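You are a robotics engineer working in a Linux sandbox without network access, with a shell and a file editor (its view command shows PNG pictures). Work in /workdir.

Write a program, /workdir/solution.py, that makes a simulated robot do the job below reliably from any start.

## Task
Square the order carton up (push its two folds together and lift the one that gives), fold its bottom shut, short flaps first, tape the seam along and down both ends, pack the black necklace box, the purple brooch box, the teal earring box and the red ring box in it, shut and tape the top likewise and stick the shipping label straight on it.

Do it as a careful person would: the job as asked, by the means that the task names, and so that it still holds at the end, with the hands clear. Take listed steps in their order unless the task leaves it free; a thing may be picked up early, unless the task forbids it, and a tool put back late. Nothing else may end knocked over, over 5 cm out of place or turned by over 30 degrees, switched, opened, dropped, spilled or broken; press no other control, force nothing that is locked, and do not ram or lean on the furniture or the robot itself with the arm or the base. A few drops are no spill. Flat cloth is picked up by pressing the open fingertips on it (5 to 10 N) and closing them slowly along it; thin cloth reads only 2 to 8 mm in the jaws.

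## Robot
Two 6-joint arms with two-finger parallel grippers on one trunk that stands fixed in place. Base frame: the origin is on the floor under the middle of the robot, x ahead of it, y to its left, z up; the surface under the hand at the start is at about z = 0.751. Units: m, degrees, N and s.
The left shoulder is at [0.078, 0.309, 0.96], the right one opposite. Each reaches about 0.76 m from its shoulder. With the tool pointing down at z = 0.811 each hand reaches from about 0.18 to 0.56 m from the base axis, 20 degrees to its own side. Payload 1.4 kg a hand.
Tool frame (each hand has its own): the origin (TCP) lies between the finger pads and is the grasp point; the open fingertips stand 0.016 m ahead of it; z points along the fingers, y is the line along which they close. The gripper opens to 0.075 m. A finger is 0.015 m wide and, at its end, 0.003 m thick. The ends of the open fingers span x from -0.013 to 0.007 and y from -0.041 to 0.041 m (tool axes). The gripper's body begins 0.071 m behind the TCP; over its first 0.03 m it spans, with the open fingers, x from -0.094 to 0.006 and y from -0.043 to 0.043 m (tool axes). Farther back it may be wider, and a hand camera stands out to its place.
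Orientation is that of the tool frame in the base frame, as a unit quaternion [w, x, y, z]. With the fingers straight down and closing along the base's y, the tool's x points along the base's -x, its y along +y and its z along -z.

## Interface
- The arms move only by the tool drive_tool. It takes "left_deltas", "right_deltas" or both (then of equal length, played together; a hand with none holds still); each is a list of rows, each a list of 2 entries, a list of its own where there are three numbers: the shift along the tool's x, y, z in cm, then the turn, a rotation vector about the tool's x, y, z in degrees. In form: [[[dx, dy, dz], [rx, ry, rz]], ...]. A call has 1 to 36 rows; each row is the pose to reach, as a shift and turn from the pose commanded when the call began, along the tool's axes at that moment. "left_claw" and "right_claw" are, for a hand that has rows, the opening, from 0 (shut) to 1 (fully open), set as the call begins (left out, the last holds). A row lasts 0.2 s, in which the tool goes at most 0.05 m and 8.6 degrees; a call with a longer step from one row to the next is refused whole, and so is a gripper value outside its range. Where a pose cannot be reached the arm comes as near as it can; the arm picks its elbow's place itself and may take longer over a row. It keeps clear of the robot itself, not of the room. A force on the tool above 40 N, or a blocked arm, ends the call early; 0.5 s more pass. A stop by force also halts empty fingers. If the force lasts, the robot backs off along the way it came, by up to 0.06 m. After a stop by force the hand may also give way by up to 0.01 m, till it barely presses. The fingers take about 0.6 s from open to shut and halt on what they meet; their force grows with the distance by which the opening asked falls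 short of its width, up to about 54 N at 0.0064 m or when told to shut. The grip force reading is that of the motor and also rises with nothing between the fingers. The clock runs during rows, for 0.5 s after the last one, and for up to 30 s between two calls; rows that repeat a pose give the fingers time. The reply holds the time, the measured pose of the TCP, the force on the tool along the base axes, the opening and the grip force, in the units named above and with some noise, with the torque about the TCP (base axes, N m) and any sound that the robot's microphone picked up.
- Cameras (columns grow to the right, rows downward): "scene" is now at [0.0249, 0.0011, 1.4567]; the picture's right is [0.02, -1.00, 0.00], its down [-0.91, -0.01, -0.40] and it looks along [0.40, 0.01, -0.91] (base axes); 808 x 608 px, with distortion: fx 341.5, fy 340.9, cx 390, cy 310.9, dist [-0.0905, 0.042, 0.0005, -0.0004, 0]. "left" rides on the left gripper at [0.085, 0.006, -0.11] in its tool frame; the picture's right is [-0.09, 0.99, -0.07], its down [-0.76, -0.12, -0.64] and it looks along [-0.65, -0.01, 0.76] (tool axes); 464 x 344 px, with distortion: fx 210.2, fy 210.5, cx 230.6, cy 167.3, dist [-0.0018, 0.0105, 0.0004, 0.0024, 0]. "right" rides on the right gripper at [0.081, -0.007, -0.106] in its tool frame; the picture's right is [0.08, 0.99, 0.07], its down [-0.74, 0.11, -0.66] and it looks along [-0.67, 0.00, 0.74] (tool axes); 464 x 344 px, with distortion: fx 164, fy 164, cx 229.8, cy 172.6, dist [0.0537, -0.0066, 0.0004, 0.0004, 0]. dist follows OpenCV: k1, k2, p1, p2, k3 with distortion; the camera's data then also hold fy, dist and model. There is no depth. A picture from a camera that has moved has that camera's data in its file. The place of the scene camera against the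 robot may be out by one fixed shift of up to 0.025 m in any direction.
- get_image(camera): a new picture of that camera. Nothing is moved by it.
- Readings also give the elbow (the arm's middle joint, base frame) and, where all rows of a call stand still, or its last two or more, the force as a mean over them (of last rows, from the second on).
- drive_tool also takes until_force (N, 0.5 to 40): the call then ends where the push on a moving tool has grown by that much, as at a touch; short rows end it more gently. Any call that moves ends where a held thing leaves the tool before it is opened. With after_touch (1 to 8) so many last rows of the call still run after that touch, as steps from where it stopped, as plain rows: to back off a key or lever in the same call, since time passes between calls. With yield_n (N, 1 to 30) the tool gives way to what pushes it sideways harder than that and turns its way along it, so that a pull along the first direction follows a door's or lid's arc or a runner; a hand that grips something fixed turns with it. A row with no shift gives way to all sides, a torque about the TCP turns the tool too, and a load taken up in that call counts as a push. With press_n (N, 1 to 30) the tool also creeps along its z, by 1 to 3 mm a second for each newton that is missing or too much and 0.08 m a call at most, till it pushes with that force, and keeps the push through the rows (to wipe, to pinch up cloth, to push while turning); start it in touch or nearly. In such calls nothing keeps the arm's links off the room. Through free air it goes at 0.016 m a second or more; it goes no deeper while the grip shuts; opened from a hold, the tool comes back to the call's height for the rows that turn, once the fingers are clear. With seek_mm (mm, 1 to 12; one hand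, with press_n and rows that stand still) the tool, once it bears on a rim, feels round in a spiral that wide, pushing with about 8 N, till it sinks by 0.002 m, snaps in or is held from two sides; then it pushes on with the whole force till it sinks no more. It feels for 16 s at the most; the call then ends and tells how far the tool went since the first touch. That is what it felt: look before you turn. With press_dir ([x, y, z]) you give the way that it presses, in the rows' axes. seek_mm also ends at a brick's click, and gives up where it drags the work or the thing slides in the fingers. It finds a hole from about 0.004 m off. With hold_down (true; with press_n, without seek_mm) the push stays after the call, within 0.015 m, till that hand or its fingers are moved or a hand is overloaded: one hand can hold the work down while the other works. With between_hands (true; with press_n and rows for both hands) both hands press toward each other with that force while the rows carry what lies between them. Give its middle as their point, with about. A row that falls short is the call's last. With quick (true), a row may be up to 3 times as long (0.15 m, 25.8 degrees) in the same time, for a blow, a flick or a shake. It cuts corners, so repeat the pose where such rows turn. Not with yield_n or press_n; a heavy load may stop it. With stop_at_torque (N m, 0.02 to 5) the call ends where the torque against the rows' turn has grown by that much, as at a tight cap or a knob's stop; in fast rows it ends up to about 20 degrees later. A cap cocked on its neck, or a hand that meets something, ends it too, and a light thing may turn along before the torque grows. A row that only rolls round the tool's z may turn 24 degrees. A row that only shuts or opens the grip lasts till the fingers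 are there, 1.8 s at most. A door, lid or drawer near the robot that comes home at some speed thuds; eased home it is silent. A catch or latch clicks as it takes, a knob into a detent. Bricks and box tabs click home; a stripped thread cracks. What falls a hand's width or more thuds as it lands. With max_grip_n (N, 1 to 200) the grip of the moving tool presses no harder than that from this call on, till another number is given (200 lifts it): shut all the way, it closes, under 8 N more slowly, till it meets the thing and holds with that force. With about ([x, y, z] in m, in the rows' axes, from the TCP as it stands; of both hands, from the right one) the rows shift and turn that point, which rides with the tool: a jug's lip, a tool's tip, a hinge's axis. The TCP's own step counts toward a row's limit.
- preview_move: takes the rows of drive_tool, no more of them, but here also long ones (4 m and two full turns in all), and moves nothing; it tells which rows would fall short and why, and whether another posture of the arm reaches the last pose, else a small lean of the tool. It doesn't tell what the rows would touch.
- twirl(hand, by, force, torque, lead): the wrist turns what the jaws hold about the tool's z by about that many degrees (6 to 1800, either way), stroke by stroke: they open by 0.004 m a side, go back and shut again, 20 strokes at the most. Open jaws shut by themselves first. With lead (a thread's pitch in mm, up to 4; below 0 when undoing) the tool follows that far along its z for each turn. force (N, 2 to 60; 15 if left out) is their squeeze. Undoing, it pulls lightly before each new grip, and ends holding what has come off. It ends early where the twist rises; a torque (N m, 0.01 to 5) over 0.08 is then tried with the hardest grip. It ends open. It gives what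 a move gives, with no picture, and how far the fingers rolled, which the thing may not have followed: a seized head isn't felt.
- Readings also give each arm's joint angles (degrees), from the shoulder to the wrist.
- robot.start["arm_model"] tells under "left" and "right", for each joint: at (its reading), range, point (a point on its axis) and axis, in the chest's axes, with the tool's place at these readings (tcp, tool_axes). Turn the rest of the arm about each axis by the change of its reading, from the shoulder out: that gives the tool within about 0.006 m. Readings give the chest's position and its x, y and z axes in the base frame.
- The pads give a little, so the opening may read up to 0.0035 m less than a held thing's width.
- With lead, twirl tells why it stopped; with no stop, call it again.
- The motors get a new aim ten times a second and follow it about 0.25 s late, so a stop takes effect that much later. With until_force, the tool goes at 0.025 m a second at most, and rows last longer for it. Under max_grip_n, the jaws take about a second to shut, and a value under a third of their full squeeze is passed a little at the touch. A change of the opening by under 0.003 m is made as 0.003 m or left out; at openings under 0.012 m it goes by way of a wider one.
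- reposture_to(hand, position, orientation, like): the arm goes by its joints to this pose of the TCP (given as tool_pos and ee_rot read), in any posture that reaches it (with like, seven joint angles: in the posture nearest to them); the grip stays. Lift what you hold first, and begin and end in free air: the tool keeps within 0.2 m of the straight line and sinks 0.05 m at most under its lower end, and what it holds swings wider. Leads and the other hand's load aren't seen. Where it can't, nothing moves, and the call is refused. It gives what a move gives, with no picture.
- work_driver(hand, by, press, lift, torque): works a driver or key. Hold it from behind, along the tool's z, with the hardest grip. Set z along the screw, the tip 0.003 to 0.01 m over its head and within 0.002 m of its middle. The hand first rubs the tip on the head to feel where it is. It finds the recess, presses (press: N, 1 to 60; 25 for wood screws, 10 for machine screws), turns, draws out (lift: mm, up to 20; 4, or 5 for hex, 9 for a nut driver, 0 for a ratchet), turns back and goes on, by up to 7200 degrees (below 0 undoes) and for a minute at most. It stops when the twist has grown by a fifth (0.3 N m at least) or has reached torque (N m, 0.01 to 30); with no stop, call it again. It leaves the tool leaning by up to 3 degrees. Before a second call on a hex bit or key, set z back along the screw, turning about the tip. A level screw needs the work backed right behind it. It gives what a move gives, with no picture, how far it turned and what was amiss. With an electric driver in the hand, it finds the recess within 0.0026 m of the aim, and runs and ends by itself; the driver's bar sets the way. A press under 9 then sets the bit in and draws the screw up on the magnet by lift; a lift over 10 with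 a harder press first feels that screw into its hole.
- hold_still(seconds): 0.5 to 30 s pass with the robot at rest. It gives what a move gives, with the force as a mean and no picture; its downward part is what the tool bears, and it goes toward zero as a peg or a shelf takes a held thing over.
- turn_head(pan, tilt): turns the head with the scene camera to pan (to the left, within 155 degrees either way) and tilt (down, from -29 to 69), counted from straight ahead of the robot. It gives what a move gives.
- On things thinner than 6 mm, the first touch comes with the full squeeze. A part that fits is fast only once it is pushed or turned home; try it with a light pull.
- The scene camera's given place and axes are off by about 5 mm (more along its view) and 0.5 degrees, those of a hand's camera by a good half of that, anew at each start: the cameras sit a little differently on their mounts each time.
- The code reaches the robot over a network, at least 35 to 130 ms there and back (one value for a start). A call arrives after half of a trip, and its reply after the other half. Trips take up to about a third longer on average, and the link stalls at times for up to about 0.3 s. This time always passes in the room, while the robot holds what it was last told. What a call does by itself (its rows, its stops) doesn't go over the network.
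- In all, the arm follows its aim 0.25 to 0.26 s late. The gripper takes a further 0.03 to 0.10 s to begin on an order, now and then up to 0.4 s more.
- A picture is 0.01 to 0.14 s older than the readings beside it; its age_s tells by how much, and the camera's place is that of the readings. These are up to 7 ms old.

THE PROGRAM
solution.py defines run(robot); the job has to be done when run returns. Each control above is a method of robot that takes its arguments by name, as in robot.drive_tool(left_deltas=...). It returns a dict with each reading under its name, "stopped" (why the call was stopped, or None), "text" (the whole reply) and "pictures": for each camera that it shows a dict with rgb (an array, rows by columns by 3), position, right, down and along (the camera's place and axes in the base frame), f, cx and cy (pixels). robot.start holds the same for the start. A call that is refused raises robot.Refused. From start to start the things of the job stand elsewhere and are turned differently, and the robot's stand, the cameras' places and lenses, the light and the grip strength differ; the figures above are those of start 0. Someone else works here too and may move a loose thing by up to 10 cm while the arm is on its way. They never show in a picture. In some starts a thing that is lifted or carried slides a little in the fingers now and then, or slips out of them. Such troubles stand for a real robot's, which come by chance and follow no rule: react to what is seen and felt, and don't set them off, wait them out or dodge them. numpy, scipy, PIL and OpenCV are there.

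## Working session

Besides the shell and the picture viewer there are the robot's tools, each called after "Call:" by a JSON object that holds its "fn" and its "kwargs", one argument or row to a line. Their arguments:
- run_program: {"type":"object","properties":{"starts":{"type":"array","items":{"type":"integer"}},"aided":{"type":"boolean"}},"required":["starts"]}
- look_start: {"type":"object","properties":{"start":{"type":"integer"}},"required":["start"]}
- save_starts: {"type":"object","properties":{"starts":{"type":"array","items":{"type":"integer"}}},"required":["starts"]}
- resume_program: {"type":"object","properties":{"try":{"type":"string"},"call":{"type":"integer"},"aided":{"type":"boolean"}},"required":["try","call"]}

Start 0 reads:
clock: 0.0
left_tool_pos: [0.2821, 0.4331, 0.965]
left_ee_rot: [-0.001, -0.001, 1.0, 0.005]
left_wrist_force: [-0.3, 0.1, -0.2]
left_torque: [-0.02, -0.03, 0.03]
left_finger_gap: 0.075
left_grasp_force: 0.1
left_joint angles: [-26.3, 5.4, 0.0, 102.3, 72.0, 90.6, -26.2]
left_elbow: [0.1001, 0.3202, 1.2229]
right_tool_pos: [0.3296, -0.2147, 0.9673]
right_ee_rot: [-0.001, 0.0, 1.0, 0.004]
right_wrist_force: [0.0, -0.4, 0.2]
right_torque: [0.0, 0.0, 0.01]
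right_finger_gap: 0.075
right_grasp_force: 0.1
right_joint angles: [15.0, 11.5, 0.0, 94.7, 73.7, 89.5, 15.0]
right_elbow: [0.13, -0.281, 1.2191]
chest position: [0.0001, 0.0002, 0.9602]
chest axes: [[1.0, 0.0, 0.0], [0.0, 1.0, 0.0], [0.0, 0.0, 1.0]]
head pan, tilt: [0.9, 66.1]
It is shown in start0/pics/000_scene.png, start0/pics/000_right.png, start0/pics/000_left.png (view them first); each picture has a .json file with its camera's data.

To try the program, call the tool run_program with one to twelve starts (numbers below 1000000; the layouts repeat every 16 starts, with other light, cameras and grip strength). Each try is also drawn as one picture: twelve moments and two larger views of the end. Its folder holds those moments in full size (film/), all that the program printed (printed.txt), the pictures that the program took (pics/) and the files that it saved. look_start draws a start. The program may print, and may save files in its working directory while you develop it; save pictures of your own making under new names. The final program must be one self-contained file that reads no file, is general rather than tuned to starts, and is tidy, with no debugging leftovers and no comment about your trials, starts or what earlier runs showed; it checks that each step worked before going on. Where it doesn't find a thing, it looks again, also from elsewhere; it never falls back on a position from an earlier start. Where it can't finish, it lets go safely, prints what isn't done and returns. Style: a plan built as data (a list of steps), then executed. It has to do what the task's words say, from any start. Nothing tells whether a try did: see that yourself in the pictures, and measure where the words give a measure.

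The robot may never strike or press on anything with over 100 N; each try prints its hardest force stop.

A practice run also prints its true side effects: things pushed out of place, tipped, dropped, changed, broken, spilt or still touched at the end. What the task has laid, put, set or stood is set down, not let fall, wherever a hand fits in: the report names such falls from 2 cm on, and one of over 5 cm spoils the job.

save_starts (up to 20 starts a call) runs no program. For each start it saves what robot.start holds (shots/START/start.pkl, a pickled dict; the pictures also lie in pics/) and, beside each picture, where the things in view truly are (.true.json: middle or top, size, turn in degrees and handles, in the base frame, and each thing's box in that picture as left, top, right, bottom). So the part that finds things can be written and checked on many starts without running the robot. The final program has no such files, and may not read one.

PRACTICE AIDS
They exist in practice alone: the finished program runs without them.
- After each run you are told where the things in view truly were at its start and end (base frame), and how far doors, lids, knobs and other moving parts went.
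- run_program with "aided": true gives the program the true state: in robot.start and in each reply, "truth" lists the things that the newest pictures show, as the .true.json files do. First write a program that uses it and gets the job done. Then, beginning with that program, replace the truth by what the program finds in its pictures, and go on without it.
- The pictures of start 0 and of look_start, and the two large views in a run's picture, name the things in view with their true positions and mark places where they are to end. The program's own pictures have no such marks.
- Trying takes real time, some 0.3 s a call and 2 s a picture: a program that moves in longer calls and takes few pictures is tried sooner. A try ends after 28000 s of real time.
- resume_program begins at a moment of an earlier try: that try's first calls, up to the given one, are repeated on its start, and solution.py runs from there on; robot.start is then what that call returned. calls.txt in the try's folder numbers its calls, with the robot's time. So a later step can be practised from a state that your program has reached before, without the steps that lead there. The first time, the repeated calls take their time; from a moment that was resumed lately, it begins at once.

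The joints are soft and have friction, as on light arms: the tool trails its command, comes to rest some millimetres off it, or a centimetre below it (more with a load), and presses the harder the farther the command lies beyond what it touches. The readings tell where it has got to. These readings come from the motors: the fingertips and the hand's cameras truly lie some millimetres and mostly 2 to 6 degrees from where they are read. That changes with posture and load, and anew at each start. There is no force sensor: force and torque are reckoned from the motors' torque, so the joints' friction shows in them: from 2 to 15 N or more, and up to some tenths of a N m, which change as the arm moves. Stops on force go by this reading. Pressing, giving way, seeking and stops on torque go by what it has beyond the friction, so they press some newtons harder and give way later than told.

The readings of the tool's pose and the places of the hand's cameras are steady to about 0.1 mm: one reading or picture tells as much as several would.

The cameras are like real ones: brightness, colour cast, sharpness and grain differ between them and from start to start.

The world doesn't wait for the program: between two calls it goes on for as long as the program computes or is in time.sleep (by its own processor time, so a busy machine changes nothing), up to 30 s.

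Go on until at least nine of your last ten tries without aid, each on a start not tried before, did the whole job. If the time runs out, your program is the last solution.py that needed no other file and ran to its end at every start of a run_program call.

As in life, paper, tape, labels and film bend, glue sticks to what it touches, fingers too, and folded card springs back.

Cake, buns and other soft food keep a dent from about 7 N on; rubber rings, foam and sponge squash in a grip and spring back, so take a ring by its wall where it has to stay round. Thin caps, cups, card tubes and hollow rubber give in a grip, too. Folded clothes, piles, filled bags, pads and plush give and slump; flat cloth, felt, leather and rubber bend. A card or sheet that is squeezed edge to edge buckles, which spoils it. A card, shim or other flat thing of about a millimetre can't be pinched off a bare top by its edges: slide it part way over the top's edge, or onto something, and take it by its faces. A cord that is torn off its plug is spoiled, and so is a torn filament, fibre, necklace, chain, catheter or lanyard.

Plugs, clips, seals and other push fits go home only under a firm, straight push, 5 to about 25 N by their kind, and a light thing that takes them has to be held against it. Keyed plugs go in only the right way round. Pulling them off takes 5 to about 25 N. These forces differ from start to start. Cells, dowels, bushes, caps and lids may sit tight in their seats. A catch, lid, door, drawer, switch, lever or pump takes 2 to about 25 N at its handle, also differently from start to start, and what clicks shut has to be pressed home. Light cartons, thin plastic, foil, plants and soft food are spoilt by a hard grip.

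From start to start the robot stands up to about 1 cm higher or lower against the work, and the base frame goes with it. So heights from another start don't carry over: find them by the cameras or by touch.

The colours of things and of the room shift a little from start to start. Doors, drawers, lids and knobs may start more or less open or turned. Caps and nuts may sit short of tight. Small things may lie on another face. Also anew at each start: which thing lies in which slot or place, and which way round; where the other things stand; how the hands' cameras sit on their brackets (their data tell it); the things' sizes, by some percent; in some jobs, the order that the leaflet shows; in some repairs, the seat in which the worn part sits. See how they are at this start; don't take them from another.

```bash
cd /workdir && ls -laR . | head -50 && cat start0/pics/*.json | head -150; nproc; free -g; python3 -V
```

```text
.:
total 16
drwxr-xr-x  4 agent agent 4096 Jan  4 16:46 .
drwxr-xr-x 22 root  root  4096 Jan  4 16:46 ..
drwxr-xr-x  2 agent agent 4096 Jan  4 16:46 pics
drwxr-xr-x  3 agent agent 4096 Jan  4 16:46 start0

./pics:
total 8
drwxr-xr-x 2 agent agent 4096 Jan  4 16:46 .
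drwxr-xr-x 4 agent agent 4096 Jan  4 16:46 ..

./start0:
total 12
drwxr-xr-x 3 agent agent 4096 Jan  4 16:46 .
drwxr-xr-x 4 agent agent 4096 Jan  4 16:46 ..
drwxr-xr-x 2 agent agent 4096 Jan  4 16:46 pics

./start0/pics:
total 1176
drwxr-xr-x 2 agent agent   4096 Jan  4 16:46 .
drwxr-xr-x 3 agent agent   4096 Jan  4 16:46 ..
-rw-r--r-- 1 agent agent    274 Jan  1  1970 000_left.json
-rw-r--r-- 1 agent agent 242249 Jan  1  1970 000_left.png
-rw-r--r-- 1 agent agent    278 Jan  1  1970 000_right.json
-rw-r--r-- 1 agent agent 264350 Jan  1  1970 000_right.png
-rw-r--r-- 1 agent agent    276 Jan  1  1970 000_scene.json
-rw-r--r-- 1 agent agent 669325 Jan  1  1970 000_scene.png
{"position": [0.1964, 0.4383, 1.0755], "right": [0.096, 0.9919, 0.083], "down": [0.7581, -0.1269, 0.6397], "along": [0.6451, 0.0016, -0.7641], "f": 210.2, "cx": 230.6, "cy": 167.3, "fy": 210.5, "dist": [-0.0018, 0.0105, 0.0004, 0.0024, 0], "model": "radial", "age_s": 0.026}{"position": [0.2481, -0.2221, 1.0737], "right": [-0.0817, 0.9948, -0.0611], "down": [0.7414, 0.1015, 0.6634], "along": [0.6661, 0.0089, -0.7458], "f": 164.0, "cx": 229.8, "cy": 172.6, "fy": 164.0, "dist": [0.0537, -0.0066, 0.0004, 0.0004, 0], "model": "radial", "age_s": 0.032}{"position": [0.0249, 0.0011, 1.4567], "right": [0.0161, -0.9999, 0.0], "down": [-0.9143, -0.0148, -0.4048], "along": [0.4047, 0.0065, -0.9144], "f": 341.5, "cx": 390.0, "cy": 310.9, "fy": 340.9, "dist": [-0.0905, 0.042, 0.0005, -0.0004, 0], "model": "radial", "age_s": 0.023}2
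               total        used        free      shared  buff/cache   available
Mem:               3           0           3           0           0           3
Swap:              0           0           0
Python 3.13.15
```

View /workdir/start0/pics/000_scene.png

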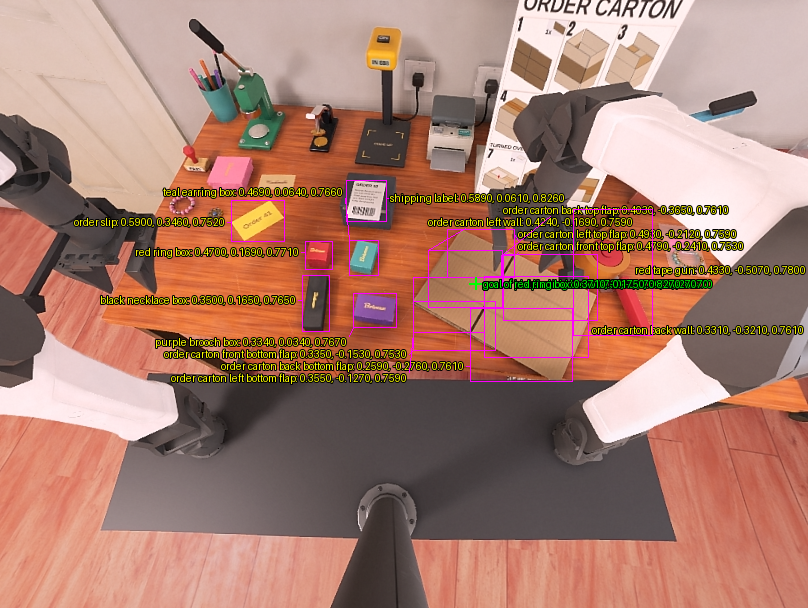

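View /workdir/start0/pics/000_right.png

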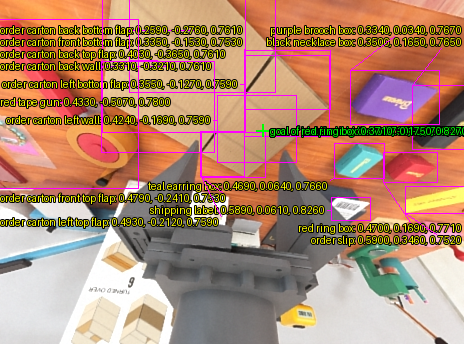

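View /workdir/start0/pics/000_left.png

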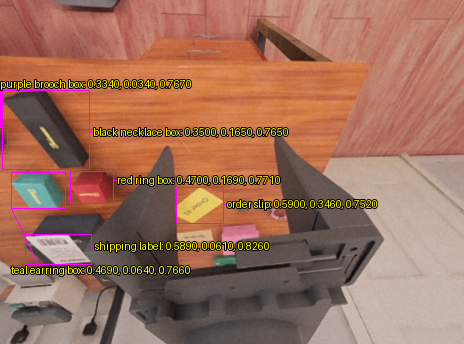

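Call:
{"fn": "save_starts", "kwargs": {
  "starts": [0,1,2,3,4,5,6,7,8,9,10,11,12,13,14,15]
}}

```text
shots/0: start.pkl, pics/000_scene.true.json, pics/000_right.true.json, pics/000_left.true.json
shots/1: start.pkl, pics/000_scene.true.json, pics/000_right.true.json, pics/000_left.true.json
shots/2: start.pkl, pics/000_scene.true.json, pics/000_right.true.json, pics/000_left.true.json
shots/3: start.pkl, pics/000_scene.true.json, pics/000_right.true.json, pics/000_left.true.json
shots/4: start.pkl, pics/000_scene.true.json, pics/000_right.true.json, pics/000_left.true.json
shots/5: start.pkl, pics/000_scene.true.json, pics/000_right.true.json, pics/000_left.true.json
shots/6: start.pkl, pics/000_scene.true.json, pics/000_right.true.json, pics/000_left.true.json
shots/7: start.pkl, pics/000_scene.true.json, pics/000_right.true.json, pics/000_left.true.json
shots/8: start.pkl, pics/000_scene.true.json, pics/000_right.true.json, pics/000_left.true.json
shots/9: start.pkl, pics/000_scene.true.json, pics/000_right.true.json, pics/000_left.true.json
shots/10: start.pkl, pics/000_scene.true.json, pics/000_right.true.json, pics/000_left.true.json
shots/11: start.pkl, pics/000_scene.true.json, pics/000_right.true.json, pics/000_left.true.json
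shots/12: start.pkl, pics/000_scene.true.json, pics/000_right.true.json, pics/000_left.true.json
shots/13: start.pkl, pics/000_scene.true.json, pics/000_right.true.json, pics/000_left.true.json
shots/14: start.pkl, pics/000_scene.true.json, pics/000_right.true.json, pics/000_left.true.json
shots/15: start.pkl, pics/000_scene.true.json, pics/000_right.true.json, pics/000_left.true.json
```

```bash
cd /workdir && ls -R shots | head -40; cat shots/0/pics/*scene*.true.json; pip list 2>/dev/null
```

```text
shots:
0
1
10
11
12
13
14
15
2
3
4
5
6
7
8
9

shots/0:
pics
start.pkl

shots/0/pics:
000_left.json
000_left.png
000_left.true.json
000_right.json
000_right.png
000_right.true.json
000_scene.json
000_scene.png
000_scene.true.json

shots/1:
pics
start.pkl

shots/1/pics:
000_left.json
000_left.png
{"time_s": 0.0, "things": [{"name": "black necklace box", "centre": [0.35, 0.165, 0.765], "size": [0.042, 0.125, 0.028], "yaw": 89.0, "tilt": 0, "foot_top_z": [0.751, 0.779], "box": [302, 275, 329, 331]}, {"name": "order carton inside", "top": [0.371, -0.175, 0.827], "size": [0.198, 0.133], "yaw": -122.0}, {"name": "purple brooch box", "centre": [0.334, 0.034, 0.767], "size": [0.054, 0.085, 0.032], "yaw": 172.0, "tilt": 0, "foot_top_z": [0.751, 0.783], "box": [353, 293, 396, 327]}, {"name": "teal earring box", "centre": [0.469, 0.064, 0.766], "size": [0.05, 0.07, 0.03], "yaw": -102.0, "tilt": 0, "foot_top_z": [0.751, 0.781], "box": [349, 240, 378, 275]}, {"name": "red ring box", "centre": [0.47, 0.169, 0.771], "size": [0.048, 0.048, 0.04], "yaw": -96.0, "tilt": 0, "foot_top_z": [0.751, 0.791], "box": [305, 241, 332, 269]}, {"name": "shipping label", "centre": [0.589, 0.061, 0.826], "size": [0.076, 0.114, 0.0], "yaw": -97.0, "tilt": 0, "foot_top_z": [0.826, 0.827], "box": [346, 180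, 386, 221]}, {"name": "order carton front bottom flap", "centre": [0.335, -0.153, 0.753], "handles": [[0.329, -0.109, 0.753]], "moves": "turns", "axis": [0.52, 0.85, 0.0], "pivot": [0.367, -0.172, 0.753], "now": 0.0, "shut_open": [90.0, 0.0], "box": [413, 301, 495, 350]}, {"name": "order carton back bottom flap", "centre": [0.259, -0.276, 0.761], "handles": [[0.217, -0.29, 0.761]], "moves": "turns", "axis": [-0.52, -0.85, 0.0], "pivot": [0.291, -0.296, 0.761], "now": 0.0, "shut_open": [90.0, 0.0], "box": [470, 308, 572, 381]}, {"name": "order carton left bottom flap", "centre": [0.355, -0.127, 0.759], "handles": [[0.319, -0.132, 0.759]], "moves": "turns", "axis": [-0.52, -0.85, 0.03], "pivot": [0.387, -0.146, 0.759], "now": 0.0, "shut_open": [90.0, 0.0], "box": [413, 277, 484, 332]}, {"name": "order carton back wall", "centre": [0.331, -0.321, 0.761], "moves": "turns", "axis": [-0.85, 0.52, 0.0], "pivot": [0.276, -0.41, 0.759], "now": 178.0, "shut_open": [90.0, 0.0], "box": [484, 276, 588, 357]}, {"name": "order carton left wall", "centre": [0.424, -0.169, 0.759], "moves": "turns", "axis": [-0.85, 0.52, 0.0], "pivot": [0.386, -0.231, 0.76], "now": 2.0, "shut_open": [90.0, 0.0], "box": [428, 250, 502, 307]}, {"name": "order carton front top flap", "centre": [0.479, -0.241, 0.753], "handles": [[0.503, -0.256, 0.753]], "moves": "turns", "axis": [-0.52, -0.85, 0.0], "pivot": [0.447, -0.222, 0.753], "now": 0.0, "shut_open": [90.0, 0.0], "box": [501, 255, 514, 277]}, {"name": "order carton left top flap", "centre": [0.493, -0.212, 0.759], "handles": [[0.517, -0.227, 0.759]], "moves": "turns", "axis": [0.52, 0.85, -0.03], "pivot": [0.462, -0.192, 0.759], "now": 0.0, "shut_open": [90.0, 0.0], "box": [447, 229, 514, 277]}, {"name": "order carton back top flap", "centre": [0.403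, -0.365, 0.761], "handles": [[0.427, -0.38, 0.761]], "moves": "turns", "axis": [0.52, 0.85, 0.0], "pivot": [0.371, -0.345, 0.761], "now": 0.0, "shut_open": [90.0, 0.0], "box": [503, 254, 597, 320]}, {"name": "red tape gun", "centre": [0.433, -0.507, 0.78], "size": [0.307, 0.125, 0.058], "yaw": 7.0, "tilt": 0, "foot_top_z": [0.751, 0.809], "handles": [[0.343, -0.535, 0.78]], "box": [573, 209, 652, 335]}, {"name": "order slip", "centre": [0.59, 0.346, 0.752], "size": [0.115, 0.074, 0.001], "yaw": -51.0, "tilt": 0, "foot_top_z": [0.751, 0.752], "box": [231, 200, 284, 241]}]}
```

```bash
cd /workdir && cat > /tmp/a.py <<'E'
import pickle, json, numpy as np
s=pickle.load(open('shots/0/start.pkl','rb'))
for k,v in s.items():
    if k=='pictures':
        for c,p in v.items(): print(c,{a:(b if a!='rgb' else b.shape) for a,b in p.items()})
    else: print(k,':',v)
E
python3 /tmp/a.py; python3 -c "
import cv2,scipy,numpy,PIL;print(cv2.__version__,scipy.__version__,numpy.__version__)
import matplotlib"; python3 -c "import mujoco"
```

```text
stopped : None
text : clock: 0.0
left_tool_pos: [0.2821, 0.4331, 0.965]
left_ee_rot: [-0.001, -0.001, 1.0, 0.005]
left_wrist_force: [-0.3, 0.1, -0.2]
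left_torque: [-0.02, -0.03, 0.03]
left_finger_gap: 0.075
left_grasp_force: 0.1
left_joint angles: [-26.3, 5.4, 0.0, 102.3, 72.0, 90.6, -26.2]
left_elbow: [0.1001, 0.3202, 1.2229]
right_tool_pos: [0.3296, -0.2147, 0.9673]
right_ee_rot: [-0.001, 0.0, 1.0, 0.004]
right_wrist_force: [0.0, -0.4, 0.2]
right_torque: [0.0, 0.0, 0.01]
right_finger_gap: 0.075
right_grasp_force: 0.1
right_joint angles: [15.0, 11.5, 0.0, 94.7, 73.7, 89.5, 15.0]
right_elbow: [0.13, -0.281, 1.2191]
chest position: [0.0001, 0.0002, 0.9602]
chest axes: [[1.0, 0.0, 0.0], [0.0, 1.0, 0.0], [0.0, 0.0, 1.0]]
head pan, tilt: [0.9, 66.1]
clock : 0.0
left_tool_pos : [0.2821, 0.4331, 0.965]
left_ee_rot : [-0.001, -0.001, 1.0, 0.005]
left_wrist_force : [-0.3, 0.1, -0.2]
left_torque : [-0.02, -0.03, 0.03]
left_finger_gap : 0.075
left_grasp_force : 0.1
left_joint angles : [-26.3, 5.4, 0.0, 102.3, 72.0, 90.6, -26.2]
left_elbow : [0.1001, 0.3202, 1.2229]
right_tool_pos : [0.3296, -0.2147, 0.9673]
right_ee_rot : [-0.001, 0.0, 1.0, 0.004]
right_wrist_force : [0.0, -0.4, 0.2]
right_torque : [0.0, 0.0, 0.01]
right_finger_gap : 0.075
right_grasp_force : 0.1
right_joint angles : [15.0, 11.5, 0.0, 94.7, 73.7, 89.5, 15.0]
right_elbow : [0.13, -0.281, 1.2191]
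chest position : [0.0001, 0.0002, 0.9602]
chest axes : [[1.0, 0.0, 0.0], [0.0, 1.0, 0.0], [0.0, 0.0, 1.0]]
head pan, tilt : [0.9, 66.1]
scene {'position': array([2.4900e-02, 1.1000e-03, 1.4567e+00]), 'right': array([ 0.0161, -0.9999,  0.    ]), 'down': array([-0.9143, -0.0148, -0.4048]), 'along': array([ 0.4047,  0.0065, -0.9144]), 'f': 341.5, 'cx': 390.0, 'cy': 310.9, 'fy': 340.9, 'dist': array([-0.0905,  0.042 ,  0.0005, -0.0004,  0.    ]), 'model': 'radial', 'age_s': 0.023, 'rgb': (608, 808, 3)}
right {'position': array([ 0.2481, -0.2221,  1.0737]), 'right': array([-0.0817,  0.9948, -0.0611]), 'down': array([0.7414, 0.1015, 0.6634]), 'along': array([ 0.6661,  0.0089, -0.7458]), 'f': 164.0, 'cx': 229.8, 'cy': 172.6, 'fy': 164.0, 'dist': array([ 0.0537, -0.0066,  0.0004,  0.0004,  0.    ]), 'model': 'radial', 'age_s': 0.032, 'rgb': (344, 464, 3)}
left {'position': array([0.1964, 0.4383, 1.0755]), 'right': array([0.096 , 0.9919, 0.083 ]), 'down': array([ 0.7581, -0.1269,  0.6397]), 'along': array([ 0.6451,  0.0016, -0.7641]), 'f': 210.2, 'cx': 230.6, 'cy': 167.3, 'fy': 210.5, 'dist': array([-0.0018,  0.0105,  0.0004,  0.0024,  0.    ]), 'model': 'radial', 'age_s': 0.026, 'rgb': (344, 464, 3)}
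arm_model : {'left': {'at': [-26.3, 5.43, 0.01, 102.32, 72.03, 90.58, -26.19], 'range': [[-148.0, 173.0], [-88.0, 118.0], [0.0, 0.0], [2.0, 175.0], [-88.0, 88.0], [2.0, 178.0], [-118.0, 118.0]], 'point': [[0.06, 0.3, -0.0409], [0.0779, 0.3088, 0.0], [0.0779, 0.3088, 0.0], [0.1003, 0.3199, 0.2628], [0.3259, 0.4314, 0.2453], [0.3616, 0.4491, 0.1714], [0.3261, 0.4319, 0.136]], 'axis': [[0.0, 0.0, -1.0], [-0.4431, 0.8965, 0.0], [0.0, 0.0, 0.0], [-0.4431, 0.8965, 0.0], [-0.4431, 0.8965, 0.0], [0.8965, 0.4431, 0.0039], [0.001, -0.0107, 0.9999]], 'slides': [False, False, False, False, False, False, False], 'tcp': [0.282, 0.4333, 0.005], 'tool_axes': [[-1.0, -0.002, 0.001], [-0.002, 0.9999, 0.0108], [-0.001, 0.0107, -0.9999]]}, 'right': {'at': [14.96, 11.51, 0.0, 94.75, 73.69, 89.48, 14.98], 'range': [[-148.0, 173.0], [-88.0, 118.0], [0.0, 0.0], [2.0, 175.0], [-88.0, 88.0], [2.0, 178.0], [-118.0, 118.0]], 'point': [[0.06, -0.3, -0.0409], [0.0793, -0.2948, 0.0], [0.0793, -0.2948, 0.0], [0.1302, -0.2812, 0.2587], [0.3737, -0.2162, 0.2477], [0.4119, -0.206, 0.1738], [0.3737, -0.2159, 0.1384]], 'axis': [[0.0, 0.0, 1.0], [-0.2581, 0.9661, 0.0], [0.0, 0.0, 0.0], [-0.2581, 0.9661, 0.0], [-0.2581, 0.9661, 0.0], [-0.9661, -0.2581, -0.0009], [-0.0015, 0.009, -1.0]], 'slides': [False, False, False, False, False, False, False], 'tcp': [0.3295, -0.2147, 0.0075], 'tool_axes': [[-1.0, 0.0004, 0.0015], [0.0004, 1.0, 0.009], [-0.0015, 0.009, -1.0]]}}
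4.12.0 1.16.1 2.3.5Traceback (most recent call last):
  File "<string>", line 3, in <module>
    import matplotlib
ModuleNotFoundError: No module named 'matplotlib'
```

```bash
cd /workdir && mkdir -p v && cat > /tmp/m.py <<'E'
from PIL import Image
for g in range(4):
    im=Image.new('RGB',(1616,860))
    for i in range(4):
        a=Image.open(f'shots/{g*4+i}/pics/000_scene.png').crop((0,0,808,430))
        im.paste(a,((i%2)*808,(i//2)*430))
    im.save(f'v/starts{g}.png')
E
python3 /tmp/m.py; cat > /tmp/b.py <<'E'
import json,pickle
for s in range(16):
    d={}
    for c in ['scene','left','right']:
        for t in json.load(open(f'shots/{s}/pics/000_{c}.true.json'))['things']: d[t['name']]=t
    st=pickle.load(open(f'shots/{s}/start.pkl','rb'))
    print('---',s,st['left_tool_pos'],st['right_tool_pos'],st['head pan, tilt'],st['chest position'])
    for n,t in d.items():
        if 'flap' in n: continue
        print('  ',n,{k:v for k,v in t.items() if k not in('name','box','moves','shut_open','tilt')})
E
python3 /tmp/b.py
```

```text
--- 0 [0.2821, 0.4331, 0.965] [0.3296, -0.2147, 0.9673] [0.9, 66.1] [0.0001, 0.0002, 0.9602]
   black necklace box {'centre': [0.35, 0.165, 0.765], 'size': [0.042, 0.125, 0.028], 'yaw': 89.0, 'foot_top_z': [0.751, 0.779]}
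   order carton inside {'top': [0.371, -0.175, 0.827], 'size': [0.198, 0.133], 'yaw': -122.0}
   purple brooch box {'centre': [0.334, 0.034, 0.767], 'size': [0.054, 0.085, 0.032], 'yaw': 172.0, 'foot_top_z': [0.751, 0.783]}
   teal earring box {'centre': [0.469, 0.064, 0.766], 'size': [0.05, 0.07, 0.03], 'yaw': -102.0, 'foot_top_z': [0.751, 0.781]}
   red ring box {'centre': [0.47, 0.169, 0.771], 'size': [0.048, 0.048, 0.04], 'yaw': -96.0, 'foot_top_z': [0.751, 0.791]}
   shipping label {'centre': [0.589, 0.061, 0.826], 'size': [0.076, 0.114, 0.0], 'yaw': -97.0, 'foot_top_z': [0.826, 0.827]}
   order carton back wall {'centre': [0.331, -0.321, 0.761], 'axis': [-0.85, 0.52, 0.0], 'pivot': [0.276, -0.41, 0.759], 'now': 178.0}
   order carton left wall {'centre': [0.424, -0.169, 0.759], 'axis': [-0.85, 0.52, 0.0], 'pivot': [0.386, -0.231, 0.76], 'now': 2.0}
   red tape gun {'centre': [0.433, -0.507, 0.78], 'size': [0.307, 0.125, 0.058], 'yaw': 7.0, 'foot_top_z': [0.751, 0.809], 'handles': [[0.343, -0.535, 0.78]]}
   order slip {'centre': [0.59, 0.346, 0.752], 'size': [0.115, 0.074, 0.001], 'yaw': -51.0, 'foot_top_z': [0.751, 0.752]}
--- 1 [0.2854, 0.4238, 0.9602] [0.3453, -0.191, 0.9632] [-0.9, 60.9] [0.0, -0.0002, 0.9601]
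   black necklace box {'centre': [0.345, 0.16, 0.76], 'size': [0.042, 0.125, 0.028], 'yaw': -179.0, 'foot_top_z': [0.746, 0.774]}
   order carton inside {'top': [0.353, -0.194, 0.822], 'size': [0.198, 0.133], 'yaw': -89.0}
   purple brooch box {'centre': [0.308, 0.044, 0.762], 'size': [0.054, 0.085, 0.032], 'yaw': -125.0, 'foot_top_z': [0.746, 0.778]}
   teal earring box {'centre': [0.43, 0.061, 0.761], 'size': [0.05, 0.07, 0.03], 'yaw': -117.0, 'foot_top_z': [0.746, 0.776]}
   red ring box {'centre': [0.457, 0.141, 0.766], 'size': [0.048, 0.048, 0.04], 'yaw': -132.0, 'foot_top_z': [0.746, 0.786]}
   shipping label {'centre': [0.533, 0.03, 0.822], 'size': [0.076, 0.114, 0.0], 'yaw': -90.0, 'foot_top_z': [0.821, 0.822]}
   order carton left wall {'centre': [0.395, -0.161, 0.754], 'axis': [-1.0, -0.01, 0.0], 'pivot': [0.396, -0.234, 0.755], 'now': 2.0}
   order carton back wall {'centre': [0.397, -0.339, 0.756], 'axis': [-1.0, -0.01, 0.0], 'pivot': [0.398, -0.444, 0.755], 'now': 178.0}
   flower brooch {'centre': [0.569, 0.436, 0.751], 'size': [0.041, 0.041, 0.009], 'yaw': 174.0, 'foot_top_z': [0.746, 0.755]}
   label feeder {'centre': [0.559, 0.03, 0.784], 'size': [0.12, 0.118, 0.075], 'yaw': -90.0, 'foot_top_z': [0.746, 0.821]}
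--- 2 [0.3065, 0.3778, 0.9923] [0.2909, -0.2658, 0.9922] [-8.4, 59.9] [-0.0002, 0.0002, 0.9599]
   order carton {'centre': [0.402, -0.263, 0.756], 'size': [0.21, 0.095, 0.003], 'yaw': -14.0, 'foot_top_z': [0.755, 0.758]}
   black necklace box {'centre': [0.342, 0.07, 0.769], 'size': [0.042, 0.125, 0.028], 'yaw': -110.0, 'foot_top_z': [0.755, 0.783]}
   order carton inside {'top': [0.392, -0.304, 0.83], 'size': [0.198, 0.133], 'yaw': -14.0}
   purple brooch box {'centre': [0.332, -0.029, 0.771], 'size': [0.054, 0.085, 0.032], 'yaw': 73.0, 'foot_top_z': [0.755, 0.787]}
   teal earring box {'centre': [0.425, -0.071, 0.77], 'size': [0.05, 0.07, 0.03], 'yaw': -86.0, 'foot_top_z': [0.755, 0.785]}
   red ring box {'centre': [0.472, 0.055, 0.775], 'size': [0.048, 0.048, 0.04], 'yaw': -76.0, 'foot_top_z': [0.755, 0.795]}
   shipping label {'centre': [0.575, -0.05, 0.83], 'size': [0.076, 0.114, 0.0], 'yaw': -101.0, 'foot_top_z': [0.829, 0.831]}
   order carton left wall {'centre': [0.37, -0.255, 0.762], 'axis': [-0.24, -0.97, 0.0], 'pivot': [0.44, -0.272, 0.763], 'now': 2.0}
   order carton back wall {'centre': [0.542, -0.298, 0.765], 'axis': [-0.24, -0.97, 0.0], 'pivot': [0.644, -0.323, 0.763], 'now': 178.0}
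   flower brooch {'centre': [0.557, 0.351, 0.76], 'size': [0.044, 0.044, 0.009], 'yaw': 176.0, 'foot_top_z': [0.755, 0.764]}
--- 3 [0.2994, 0.1477, 1.0135] [0.3104, -0.1191, 0.9873] [5.8, 57.5] [-0.0, 0.0001, 0.9598]
   order carton {'centre': [0.466, -0.13, 0.746], 'size': [0.21, 0.095, 0.003], 'yaw': -87.0, 'foot_top_z': [0.745, 0.748]}
   black necklace box {'centre': [0.392, 0.201, 0.759], 'size': [0.042, 0.125, 0.028], 'yaw': -120.0, 'foot_top_z': [0.745, 0.773]}
   order carton inside {'top': [0.424, -0.132, 0.82], 'size': [0.198, 0.133], 'yaw': -87.0}
   purple brooch box {'centre': [0.351, 0.082, 0.761], 'size': [0.054, 0.085, 0.032], 'yaw': -90.0, 'foot_top_z': [0.745, 0.777]}
   teal earring box {'centre': [0.457, 0.096, 0.76], 'size': [0.05, 0.07, 0.03], 'yaw': -101.0, 'foot_top_z': [0.745, 0.775]}
   red ring box {'centre': [0.498, 0.204, 0.765], 'size': [0.048, 0.048, 0.04], 'yaw': -83.0, 'foot_top_z': [0.745, 0.785]}
   shipping label {'centre': [0.595, 0.101, 0.82], 'size': [0.076, 0.114, 0.0], 'yaw': -95.0, 'foot_top_z': [0.819, 0.821]}
   order carton left wall {'centre': [0.465, -0.097, 0.752], 'axis': [-1.0, -0.05, 0.0], 'pivot': [0.468, -0.17, 0.753], 'now': 2.0}
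   order carton back wall {'centre': [0.473, -0.274, 0.755], 'axis': [-1.0, -0.05, 0.0], 'pivot': [0.477, -0.379, 0.753], 'now': 178.0}
   label feeder {'centre': [0.621, 0.098, 0.782], 'size': [0.12, 0.118, 0.075], 'yaw': -95.0, 'foot_top_z': [0.745, 0.82]}
--- 4 [0.2858, 0.4256, 1.0059] [0.3237, -0.2247, 0.9606] [-22.2, 68.8] [0.0, -0.0001, 0.9601]
   order carton {'centre': [0.477, -0.191, 0.746], 'size': [0.21, 0.095, 0.003], 'yaw': -85.0, 'foot_top_z': [0.744, 0.747]}
   black necklace box {'centre': [0.321, 0.123, 0.758], 'size': [0.042, 0.125, 0.028], 'yaw': 115.0, 'foot_top_z': [0.744, 0.772]}
   order carton inside {'top': [0.435, -0.195, 0.82], 'size': [0.198, 0.133], 'yaw': -85.0}
   purple brooch box {'centre': [0.253, 0.003, 0.76], 'size': [0.054, 0.085, 0.032], 'yaw': 168.0, 'foot_top_z': [0.744, 0.776]}
   teal earring box {'centre': [0.393, 0.051, 0.759], 'size': [0.05, 0.07, 0.03], 'yaw': -87.0, 'foot_top_z': [0.744, 0.774]}
   red ring box {'centre': [0.445, 0.149, 0.764], 'size': [0.048, 0.048, 0.04], 'yaw': -36.0, 'foot_top_z': [0.744, 0.784]}
   shipping label {'centre': [0.531, 0.06, 0.82], 'size': [0.076, 0.114, 0.0], 'yaw': -84.0, 'foot_top_z': [0.819, 0.82]}
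   order carton left wall {'centre': [0.474, -0.159, 0.752], 'axis': [-1.0, -0.1, 0.0], 'pivot': [0.481, -0.231, 0.753], 'now': 2.0}
   order carton back wall {'centre': [0.491, -0.335, 0.754], 'axis': [-1.0, -0.1, 0.0], 'pivot': [0.501, -0.44, 0.753], 'now': 178.0}
   flower brooch {'centre': [0.46, 0.455, 0.749], 'size': [0.039, 0.039, 0.009], 'yaw': -174.0, 'foot_top_z': [0.744, 0.753]}
   order slip {'centre': [0.482, 0.333, 0.745], 'size': [0.118, 0.079, 0.001], 'yaw': -69.0, 'foot_top_z': [0.744, 0.745]}
--- 5 [0.3028, 0.3962, 0.9701] [0.3078, -0.2454, 0.9729] [-20.9, 61.7] [0.0, -0.0001, 0.96]
   order carton {'centre': [0.475, -0.264, 0.758], 'size': [0.21, 0.095, 0.003], 'yaw': -75.0, 'foot_top_z': [0.757, 0.76]}
   black necklace box {'centre': [0.454, 0.093, 0.771], 'size': [0.042, 0.125, 0.028], 'yaw': 178.0, 'foot_top_z': [0.757, 0.785]}
   order carton inside {'top': [0.435, -0.275, 0.832], 'size': [0.198, 0.133], 'yaw': -75.0}
   purple brooch box {'centre': [0.391, -0.053, 0.773], 'size': [0.054, 0.085, 0.032], 'yaw': -123.0, 'foot_top_z': [0.757, 0.789]}
   teal earring box {'centre': [0.516, -0.046, 0.772], 'size': [0.05, 0.07, 0.03], 'yaw': -81.0, 'foot_top_z': [0.757, 0.787]}
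   red ring box {'centre': [0.558, 0.049, 0.777], 'size': [0.048, 0.048, 0.04], 'yaw': -83.0, 'foot_top_z': [0.757, 0.797]}
   shipping label {'centre': [0.644, -0.043, 0.832], 'size': [0.076, 0.114, 0.0], 'yaw': -112.0, 'foot_top_z': [0.831, 0.832]}
   order carton left wall {'centre': [0.467, -0.232, 0.764], 'axis': [-0.97, -0.26, 0.0], 'pivot': [0.486, -0.302, 0.765], 'now': 2.0}
   order carton back wall {'centre': [0.513, -0.404, 0.767], 'axis': [-0.97, -0.26, 0.0], 'pivot': [0.541, -0.505, 0.765], 'now': 178.0}
   flower brooch {'centre': [0.652, 0.35, 0.761], 'size': [0.044, 0.044, 0.01], 'yaw': 176.0, 'foot_top_z': [0.757, 0.766]}
--- 6 [0.28, 0.4425, 0.9709] [0.3383, -0.2019, 0.9721] [-10.7, 51.2] [-0.0, -0.0001, 0.9599]
   black necklace box {'centre': [0.434, 0.191, 0.77], 'size': [0.042, 0.125, 0.028], 'yaw': -97.0, 'foot_top_z': [0.756, 0.784]}
   order carton inside {'top': [0.443, -0.186, 0.831], 'size': [0.198, 0.133], 'yaw': -92.0}
   purple brooch box {'centre': [0.436, 0.056, 0.772], 'size': [0.054, 0.085, 0.032], 'yaw': -122.0, 'foot_top_z': [0.756, 0.788]}
   teal earring box {'centre': [0.528, 0.078, 0.771], 'size': [0.05, 0.07, 0.03], 'yaw': -124.0, 'foot_top_z': [0.756, 0.786]}
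   red ring box {'centre': [0.557, 0.179, 0.776], 'size': [0.048, 0.048, 0.04], 'yaw': -98.0, 'foot_top_z': [0.756, 0.796]}
   shipping label {'centre': [0.682, 0.063, 0.831], 'size': [0.076, 0.114, 0.0], 'yaw': -100.0, 'foot_top_z': [0.83, 0.832]}
   order carton left wall {'centre': [0.487, -0.155, 0.763], 'axis': [-1.0, 0.04, 0.0], 'pivot': [0.484, -0.228, 0.764], 'now': 2.0}
   order carton back wall {'centre': [0.48, -0.333, 0.766], 'axis': [-1.0, 0.04, 0.0], 'pivot': [0.476, -0.438, 0.764], 'now': 178.0}
   red tape gun {'centre': [0.511, -0.512, 0.785], 'size': [0.307, 0.125, 0.058], 'yaw': 21.0, 'foot_top_z': [0.756, 0.814], 'handles': [[0.429, -0.561, 0.785]]}
   flower brooch {'centre': [0.667, 0.463, 0.76], 'size': [0.041, 0.041, 0.009], 'yaw': 175.0, 'foot_top_z': [0.756, 0.765]}
--- 7 [0.2883, 0.4239, 0.9671] [0.3537, -0.2496, 0.9697] [2.0, 56.8] [0.0002, -0.0, 0.96]
   order carton {'centre': [0.462, -0.236, 0.755], 'size': [0.21, 0.095, 0.003], 'yaw': -105.0, 'foot_top_z': [0.753, 0.756]}
   black necklace box {'centre': [0.317, 0.195, 0.767], 'size': [0.042, 0.125, 0.028], 'yaw': -85.0, 'foot_top_z': [0.753, 0.781]}
   order carton inside {'top': [0.421, -0.225, 0.829], 'size': [0.198, 0.133], 'yaw': -105.0}
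   purple brooch box {'centre': [0.315, 0.069, 0.769], 'size': [0.054, 0.085, 0.032], 'yaw': -83.0, 'foot_top_z': [0.753, 0.785]}
   teal earring box {'centre': [0.455, 0.046, 0.768], 'size': [0.05, 0.07, 0.03], 'yaw': -87.0, 'foot_top_z': [0.753, 0.783]}
   red ring box {'centre': [0.437, 0.135, 0.773], 'size': [0.048, 0.048, 0.04], 'yaw': -79.0, 'foot_top_z': [0.753, 0.793]}
   shipping label {'centre': [0.57, 0.08, 0.829], 'size': [0.076, 0.114, 0.0], 'yaw': -85.0, 'foot_top_z': [0.828, 0.829]}
   order carton left wall {'centre': [0.47, -0.204, 0.761], 'axis': [-0.96, 0.27, 0.0], 'pivot': [0.451, -0.274, 0.762], 'now': 2.0}
   order carton back wall {'centre': [0.423, -0.376, 0.763], 'axis': [-0.96, 0.27, 0.0], 'pivot': [0.395, -0.477, 0.762], 'now': 178.0}
   flower brooch {'centre': [0.506, 0.476, 0.758], 'size': [0.042, 0.042, 0.009], 'yaw': -175.0, 'foot_top_z': [0.753, 0.762]}
--- 8 [0.2711, 0.452, 0.9701] [0.2832, -0.1746, 1.0229] [1.9, 61.4] [-0.0001, -0.0, 0.96]
   order carton {'centre': [0.362, -0.164, 0.757], 'size': [0.21, 0.095, 0.003], 'yaw': -109.0, 'foot_top_z': [0.755, 0.758]}
   black necklace box {'centre': [0.324, 0.234, 0.769], 'size': [0.042, 0.125, 0.028], 'yaw': 12.0, 'foot_top_z': [0.755, 0.783]}
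   order carton inside {'top': [0.322, -0.15, 0.831], 'size': [0.198, 0.133], 'yaw': -109.0}
   purple brooch box {'centre': [0.278, 0.08, 0.771], 'size': [0.054, 0.085, 0.032], 'yaw': -103.0, 'foot_top_z': [0.755, 0.787]}
   teal earring box {'centre': [0.394, 0.107, 0.77], 'size': [0.05, 0.07, 0.03], 'yaw': -87.0, 'foot_top_z': [0.755, 0.785]}
   red ring box {'centre': [0.402, 0.187, 0.775], 'size': [0.048, 0.048, 0.04], 'yaw': -79.0, 'foot_top_z': [0.755, 0.795]}
   shipping label {'centre': [0.527, 0.104, 0.83], 'size': [0.076, 0.114, 0.0], 'yaw': -89.0, 'foot_top_z': [0.83, 0.831]}
   order carton left wall {'centre': [0.373, -0.133, 0.763], 'axis': [-0.94, 0.33, 0.0], 'pivot': [0.349, -0.201, 0.764], 'now': 2.0}
   order carton back wall {'centre': [0.314, -0.3, 0.765], 'axis': [-0.94, 0.33, 0.0], 'pivot': [0.28, -0.399, 0.763], 'now': 178.0}
   flower brooch {'centre': [0.481, 0.504, 0.76], 'size': [0.041, 0.041, 0.009], 'yaw': -178.0, 'foot_top_z': [0.755, 0.764]}
   order slip {'centre': [0.487, 0.38, 0.755], 'size': [0.116, 0.082, 0.001], 'yaw': -99.0, 'foot_top_z': [0.755, 0.756]}
--- 9 [0.301, 0.1481, 0.9869] [0.3205, -0.0894, 0.9618] [4.6, 58.8] [0.0, 0.0002, 0.9598]
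   black necklace box {'centre': [0.378, 0.259, 0.759], 'size': [0.042, 0.125, 0.028], 'yaw': -107.0, 'foot_top_z': [0.745, 0.773]}
   order carton inside {'top': [0.454, -0.065, 0.82], 'size': [0.198, 0.133], 'yaw': -124.0}
   purple brooch box {'centre': [0.32, 0.173, 0.761], 'size': [0.054, 0.085, 0.032], 'yaw': -134.0, 'foot_top_z': [0.745, 0.777]}
   teal earring box {'centre': [0.445, 0.169, 0.76], 'size': [0.05, 0.07, 0.03], 'yaw': -94.0, 'foot_top_z': [0.745, 0.775]}
   red ring box {'centre': [0.499, 0.29, 0.765], 'size': [0.048, 0.048, 0.04], 'yaw': -102.0, 'foot_top_z': [0.745, 0.785]}
   shipping label {'centre': [0.582, 0.181, 0.82], 'size': [0.076, 0.114, 0.0], 'yaw': -88.0, 'foot_top_z': [0.819, 0.821]}
   order carton back wall {'centre': [0.409, -0.209, 0.755], 'axis': [-0.83, 0.55, 0.0], 'pivot': [0.351, -0.296, 0.753], 'now': 178.0}
   order carton left wall {'centre': [0.507, -0.061, 0.752], 'axis': [-0.83, 0.55, 0.0], 'pivot': [0.467, -0.121, 0.753], 'now': 2.0}
   label feeder {'centre': [0.608, 0.182, 0.782], 'size': [0.12, 0.118, 0.075], 'yaw': -88.0, 'foot_top_z': [0.745, 0.82]}
--- 10 [0.2923, 0.417, 0.9713] [0.3068, -0.2471, 0.9722] [-17.6, 66.7] [0.0, 0.0001, 0.9599]
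   order carton {'centre': [0.531, -0.232, 0.758], 'size': [0.21, 0.095, 0.003], 'yaw': -111.0, 'foot_top_z': [0.756, 0.759]}
   black necklace box {'centre': [0.4, 0.118, 0.77], 'size': [0.042, 0.125, 0.028], 'yaw': 75.0, 'foot_top_z': [0.756, 0.784]}
   order carton inside {'top': [0.492, -0.217, 0.832], 'size': [0.198, 0.133], 'yaw': -111.0}
   purple brooch box {'centre': [0.342, -0.016, 0.772], 'size': [0.054, 0.085, 0.032], 'yaw': 149.0, 'foot_top_z': [0.756, 0.788]}
   teal earring box {'centre': [0.52, -0.013, 0.771], 'size': [0.05, 0.07, 0.03], 'yaw': -88.0, 'foot_top_z': [0.756, 0.786]}
   red ring box {'centre': [0.525, 0.102, 0.776], 'size': [0.048, 0.048, 0.04], 'yaw': -51.0, 'foot_top_z': [0.756, 0.796]}
   shipping label {'centre': [0.628, -0.027, 0.831], 'size': [0.076, 0.114, 0.0], 'yaw': -96.0, 'foot_top_z': [0.831, 0.832]}
   order carton back wall {'centre': [0.478, -0.367, 0.766], 'axis': [-0.93, 0.37, 0.0], 'pivot': [0.439, -0.465, 0.764], 'now': 178.0}
   order carton left wall {'centre': [0.543, -0.202, 0.764], 'axis': [-0.93, 0.37, 0.0], 'pivot': [0.516, -0.269, 0.765], 'now': 2.0}
   flower brooch {'centre': [0.639, 0.374, 0.761], 'size': [0.04, 0.04, 0.009], 'yaw': 174.0, 'foot_top_z': [0.756, 0.765]}
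--- 11 [0.2965, 0.1533, 0.9701] [0.3075, -0.1271, 0.9905] [0.1, 55.2] [-0.0001, -0.0001, 0.96]
   black necklace box {'centre': [0.503, 0.251, 0.767], 'size': [0.042, 0.125, 0.028], 'yaw': 124.0, 'foot_top_z': [0.753, 0.781]}
   order carton inside {'top': [0.503, -0.051, 0.829], 'size': [0.198, 0.133], 'yaw': -135.0}
   purple brooch box {'centre': [0.437, 0.13, 0.769], 'size': [0.054, 0.085, 0.032], 'yaw': 19.0, 'foot_top_z': [0.753, 0.785]}
   teal earring box {'centre': [0.532, 0.101, 0.768], 'size': [0.05, 0.07, 0.03], 'yaw': -110.0, 'foot_top_z': [0.753, 0.783]}
   red ring box {'centre': [0.6, 0.167, 0.773], 'size': [0.048, 0.048, 0.04], 'yaw': -106.0, 'foot_top_z': [0.753, 0.793]}
   shipping label {'centre': [0.689, 0.094, 0.828], 'size': [0.076, 0.114, 0.0], 'yaw': -95.0, 'foot_top_z': [0.828, 0.829]}
   order carton back wall {'centre': [0.431, -0.183, 0.763], 'axis': [-0.71, 0.71, 0.0], 'pivot': [0.356, -0.257, 0.762], 'now': 178.0}
   order carton left wall {'centre': [0.556, -0.057, 0.761], 'axis': [-0.71, 0.71, 0.0], 'pivot': [0.505, -0.109, 0.762], 'now': 2.0}
--- 12 [0.2812, 0.1795, 1.0168] [0.3185, -0.0983, 0.9601] [13.5, 56.4] [0.0001, -0.0001, 0.96]
   black necklace box {'centre': [0.356, 0.255, 0.756], 'size': [0.042, 0.125, 0.028], 'yaw': -67.0, 'foot_top_z': [0.742, 0.77]}
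   order carton inside {'top': [0.46, -0.052, 0.817], 'size': [0.198, 0.133], 'yaw': -98.0}
   purple brooch box {'centre': [0.378, 0.132, 0.758], 'size': [0.054, 0.085, 0.032], 'yaw': -14.0, 'foot_top_z': [0.742, 0.774]}
   teal earring box {'centre': [0.491, 0.148, 0.757], 'size': [0.05, 0.07, 0.03], 'yaw': -79.0, 'foot_top_z': [0.742, 0.772]}
   red ring box {'centre': [0.484, 0.244, 0.762], 'size': [0.048, 0.048, 0.04], 'yaw': -101.0, 'foot_top_z': [0.742, 0.782]}
   shipping label {'centre': [0.602, 0.173, 0.817], 'size': [0.076, 0.114, 0.0], 'yaw': -91.0, 'foot_top_z': [0.816, 0.818]}
   order carton back wall {'centre': [0.483, -0.201, 0.752], 'axis': [-0.99, 0.13, 0.0], 'pivot': [0.469, -0.305, 0.75], 'now': 178.0}
   order carton left wall {'centre': [0.506, -0.025, 0.749], 'axis': [-0.99, 0.13, 0.0], 'pivot': [0.497, -0.097, 0.75], 'now': 2.0}
   label feeder {'centre': [0.628, 0.172, 0.779], 'size': [0.12, 0.118, 0.075], 'yaw': -91.0, 'foot_top_z': [0.742, 0.817]}
--- 13 [0.2828, 0.1769, 0.9982] [0.3151, -0.1032, 0.9653] [12.5, 56.8] [0.0001, 0.0001, 0.9599]
   black necklace box {'centre': [0.342, 0.292, 0.762], 'size': [0.042, 0.125, 0.028], 'yaw': 154.0, 'foot_top_z': [0.748, 0.776]}
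   order carton inside {'top': [0.433, -0.049, 0.824], 'size': [0.198, 0.133], 'yaw': -109.0}
   purple brooch box {'centre': [0.351, 0.146, 0.764], 'size': [0.054, 0.085, 0.032], 'yaw': -119.0, 'foot_top_z': [0.748, 0.78]}
   teal earring box {'centre': [0.481, 0.152, 0.763], 'size': [0.05, 0.07, 0.03], 'yaw': -81.0, 'foot_top_z': [0.748, 0.778]}
   red ring box {'centre': [0.465, 0.256, 0.768], 'size': [0.048, 0.048, 0.04], 'yaw': -65.0, 'foot_top_z': [0.748, 0.788]}
   shipping label {'centre': [0.593, 0.178, 0.824], 'size': [0.076, 0.114, 0.0], 'yaw': -82.0, 'foot_top_z': [0.823, 0.824]}
   order carton back wall {'centre': [0.426, -0.2, 0.758], 'axis': [-0.95, 0.32, 0.0], 'pivot': [0.393, -0.299, 0.757], 'now': 178.0}
   order carton left wall {'centre': [0.483, -0.032, 0.756], 'axis': [-0.95, 0.32, 0.0], 'pivot': [0.46, -0.1, 0.757], 'now': 2.0}
   label feeder {'centre': [0.619, 0.181, 0.786], 'size': [0.12, 0.118, 0.075], 'yaw': -82.0, 'foot_top_z': [0.748, 0.823]}
--- 14 [0.2865, 0.4249, 0.9706] [0.3442, -0.1948, 0.9721] [-26.7, 65.2] [-0.0001, 0.0001, 0.96]
   order carton {'centre': [0.486, -0.214, 0.757], 'size': [0.21, 0.095, 0.003], 'yaw': -106.0, 'foot_top_z': [0.756, 0.759]}
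   black necklace box {'centre': [0.437, 0.129, 0.77], 'size': [0.042, 0.125, 0.028], 'yaw': 14.0, 'foot_top_z': [0.756, 0.784]}
   order carton inside {'top': [0.446, -0.202, 0.831], 'size': [0.198, 0.133], 'yaw': -106.0}
   purple brooch box {'centre': [0.405, 0.022, 0.772], 'size': [0.054, 0.085, 0.032], 'yaw': -95.0, 'foot_top_z': [0.756, 0.788]}
   teal earring box {'centre': [0.542, 0.036, 0.771], 'size': [0.05, 0.07, 0.03], 'yaw': -88.0, 'foot_top_z': [0.756, 0.786]}
   red ring box {'centre': [0.607, 0.113, 0.776], 'size': [0.048, 0.048, 0.04], 'yaw': -99.0, 'foot_top_z': [0.756, 0.796]}
   shipping label {'centre': [0.685, -0.004, 0.831], 'size': [0.076, 0.114, 0.0], 'yaw': -90.0, 'foot_top_z': [0.83, 0.832]}
   order carton left wall {'centre': [0.495, -0.182, 0.763], 'axis': [-0.96, 0.27, 0.0], 'pivot': [0.476, -0.252, 0.764], 'now': 2.0}
   order carton back wall {'centre': [0.447, -0.353, 0.766], 'axis': [-0.96, 0.27, 0.0], 'pivot': [0.419, -0.454, 0.764], 'now': 178.0}
--- 15 [0.3433, 0.1918, 0.9574] [0.2665, -0.0634, 0.9874] [-3.3, 58.2] [0.0, -0.0002, 0.9601]
   order carton {'centre': [0.456, -0.072, 0.743], 'size': [0.21, 0.095, 0.003], 'yaw': -88.0, 'foot_top_z': [0.741, 0.744]}
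   black necklace box {'centre': [0.349, 0.254, 0.755], 'size': [0.042, 0.125, 0.028], 'yaw': 80.0, 'foot_top_z': [0.741, 0.769]}
   order carton inside {'top': [0.414, -0.074, 0.817], 'size': [0.198, 0.133], 'yaw': -88.0}
   purple brooch box {'centre': [0.334, 0.165, 0.757], 'size': [0.054, 0.085, 0.032], 'yaw': -141.0, 'foot_top_z': [0.741, 0.773]}
   teal earring box {'centre': [0.449, 0.18, 0.756], 'size': [0.05, 0.07, 0.03], 'yaw': -123.0, 'foot_top_z': [0.741, 0.771]}
   red ring box {'centre': [0.473, 0.311, 0.761], 'size': [0.048, 0.048, 0.04], 'yaw': -74.0, 'foot_top_z': [0.741, 0.781]}
   shipping label {'centre': [0.594, 0.181, 0.816], 'size': [0.076, 0.114, 0.0], 'yaw': -79.0, 'foot_top_z': [0.816, 0.817]}
   order carton left wall {'centre': [0.454, -0.04, 0.749], 'axis': [-1.0, -0.04, 0.0], 'pivot': [0.457, -0.112, 0.75], 'now': 2.0}
   label feeder {'centre': [0.62, 0.186, 0.779], 'size': [0.12, 0.118, 0.075], 'yaw': -79.0, 'foot_top_z': [0.741, 0.816]}
   order carton back wall {'centre': [0.461, -0.217, 0.751], 'axis': [-1.0, -0.04, 0.0], 'pivot': [0.465, -0.322, 0.749], 'now': 178.0}
```

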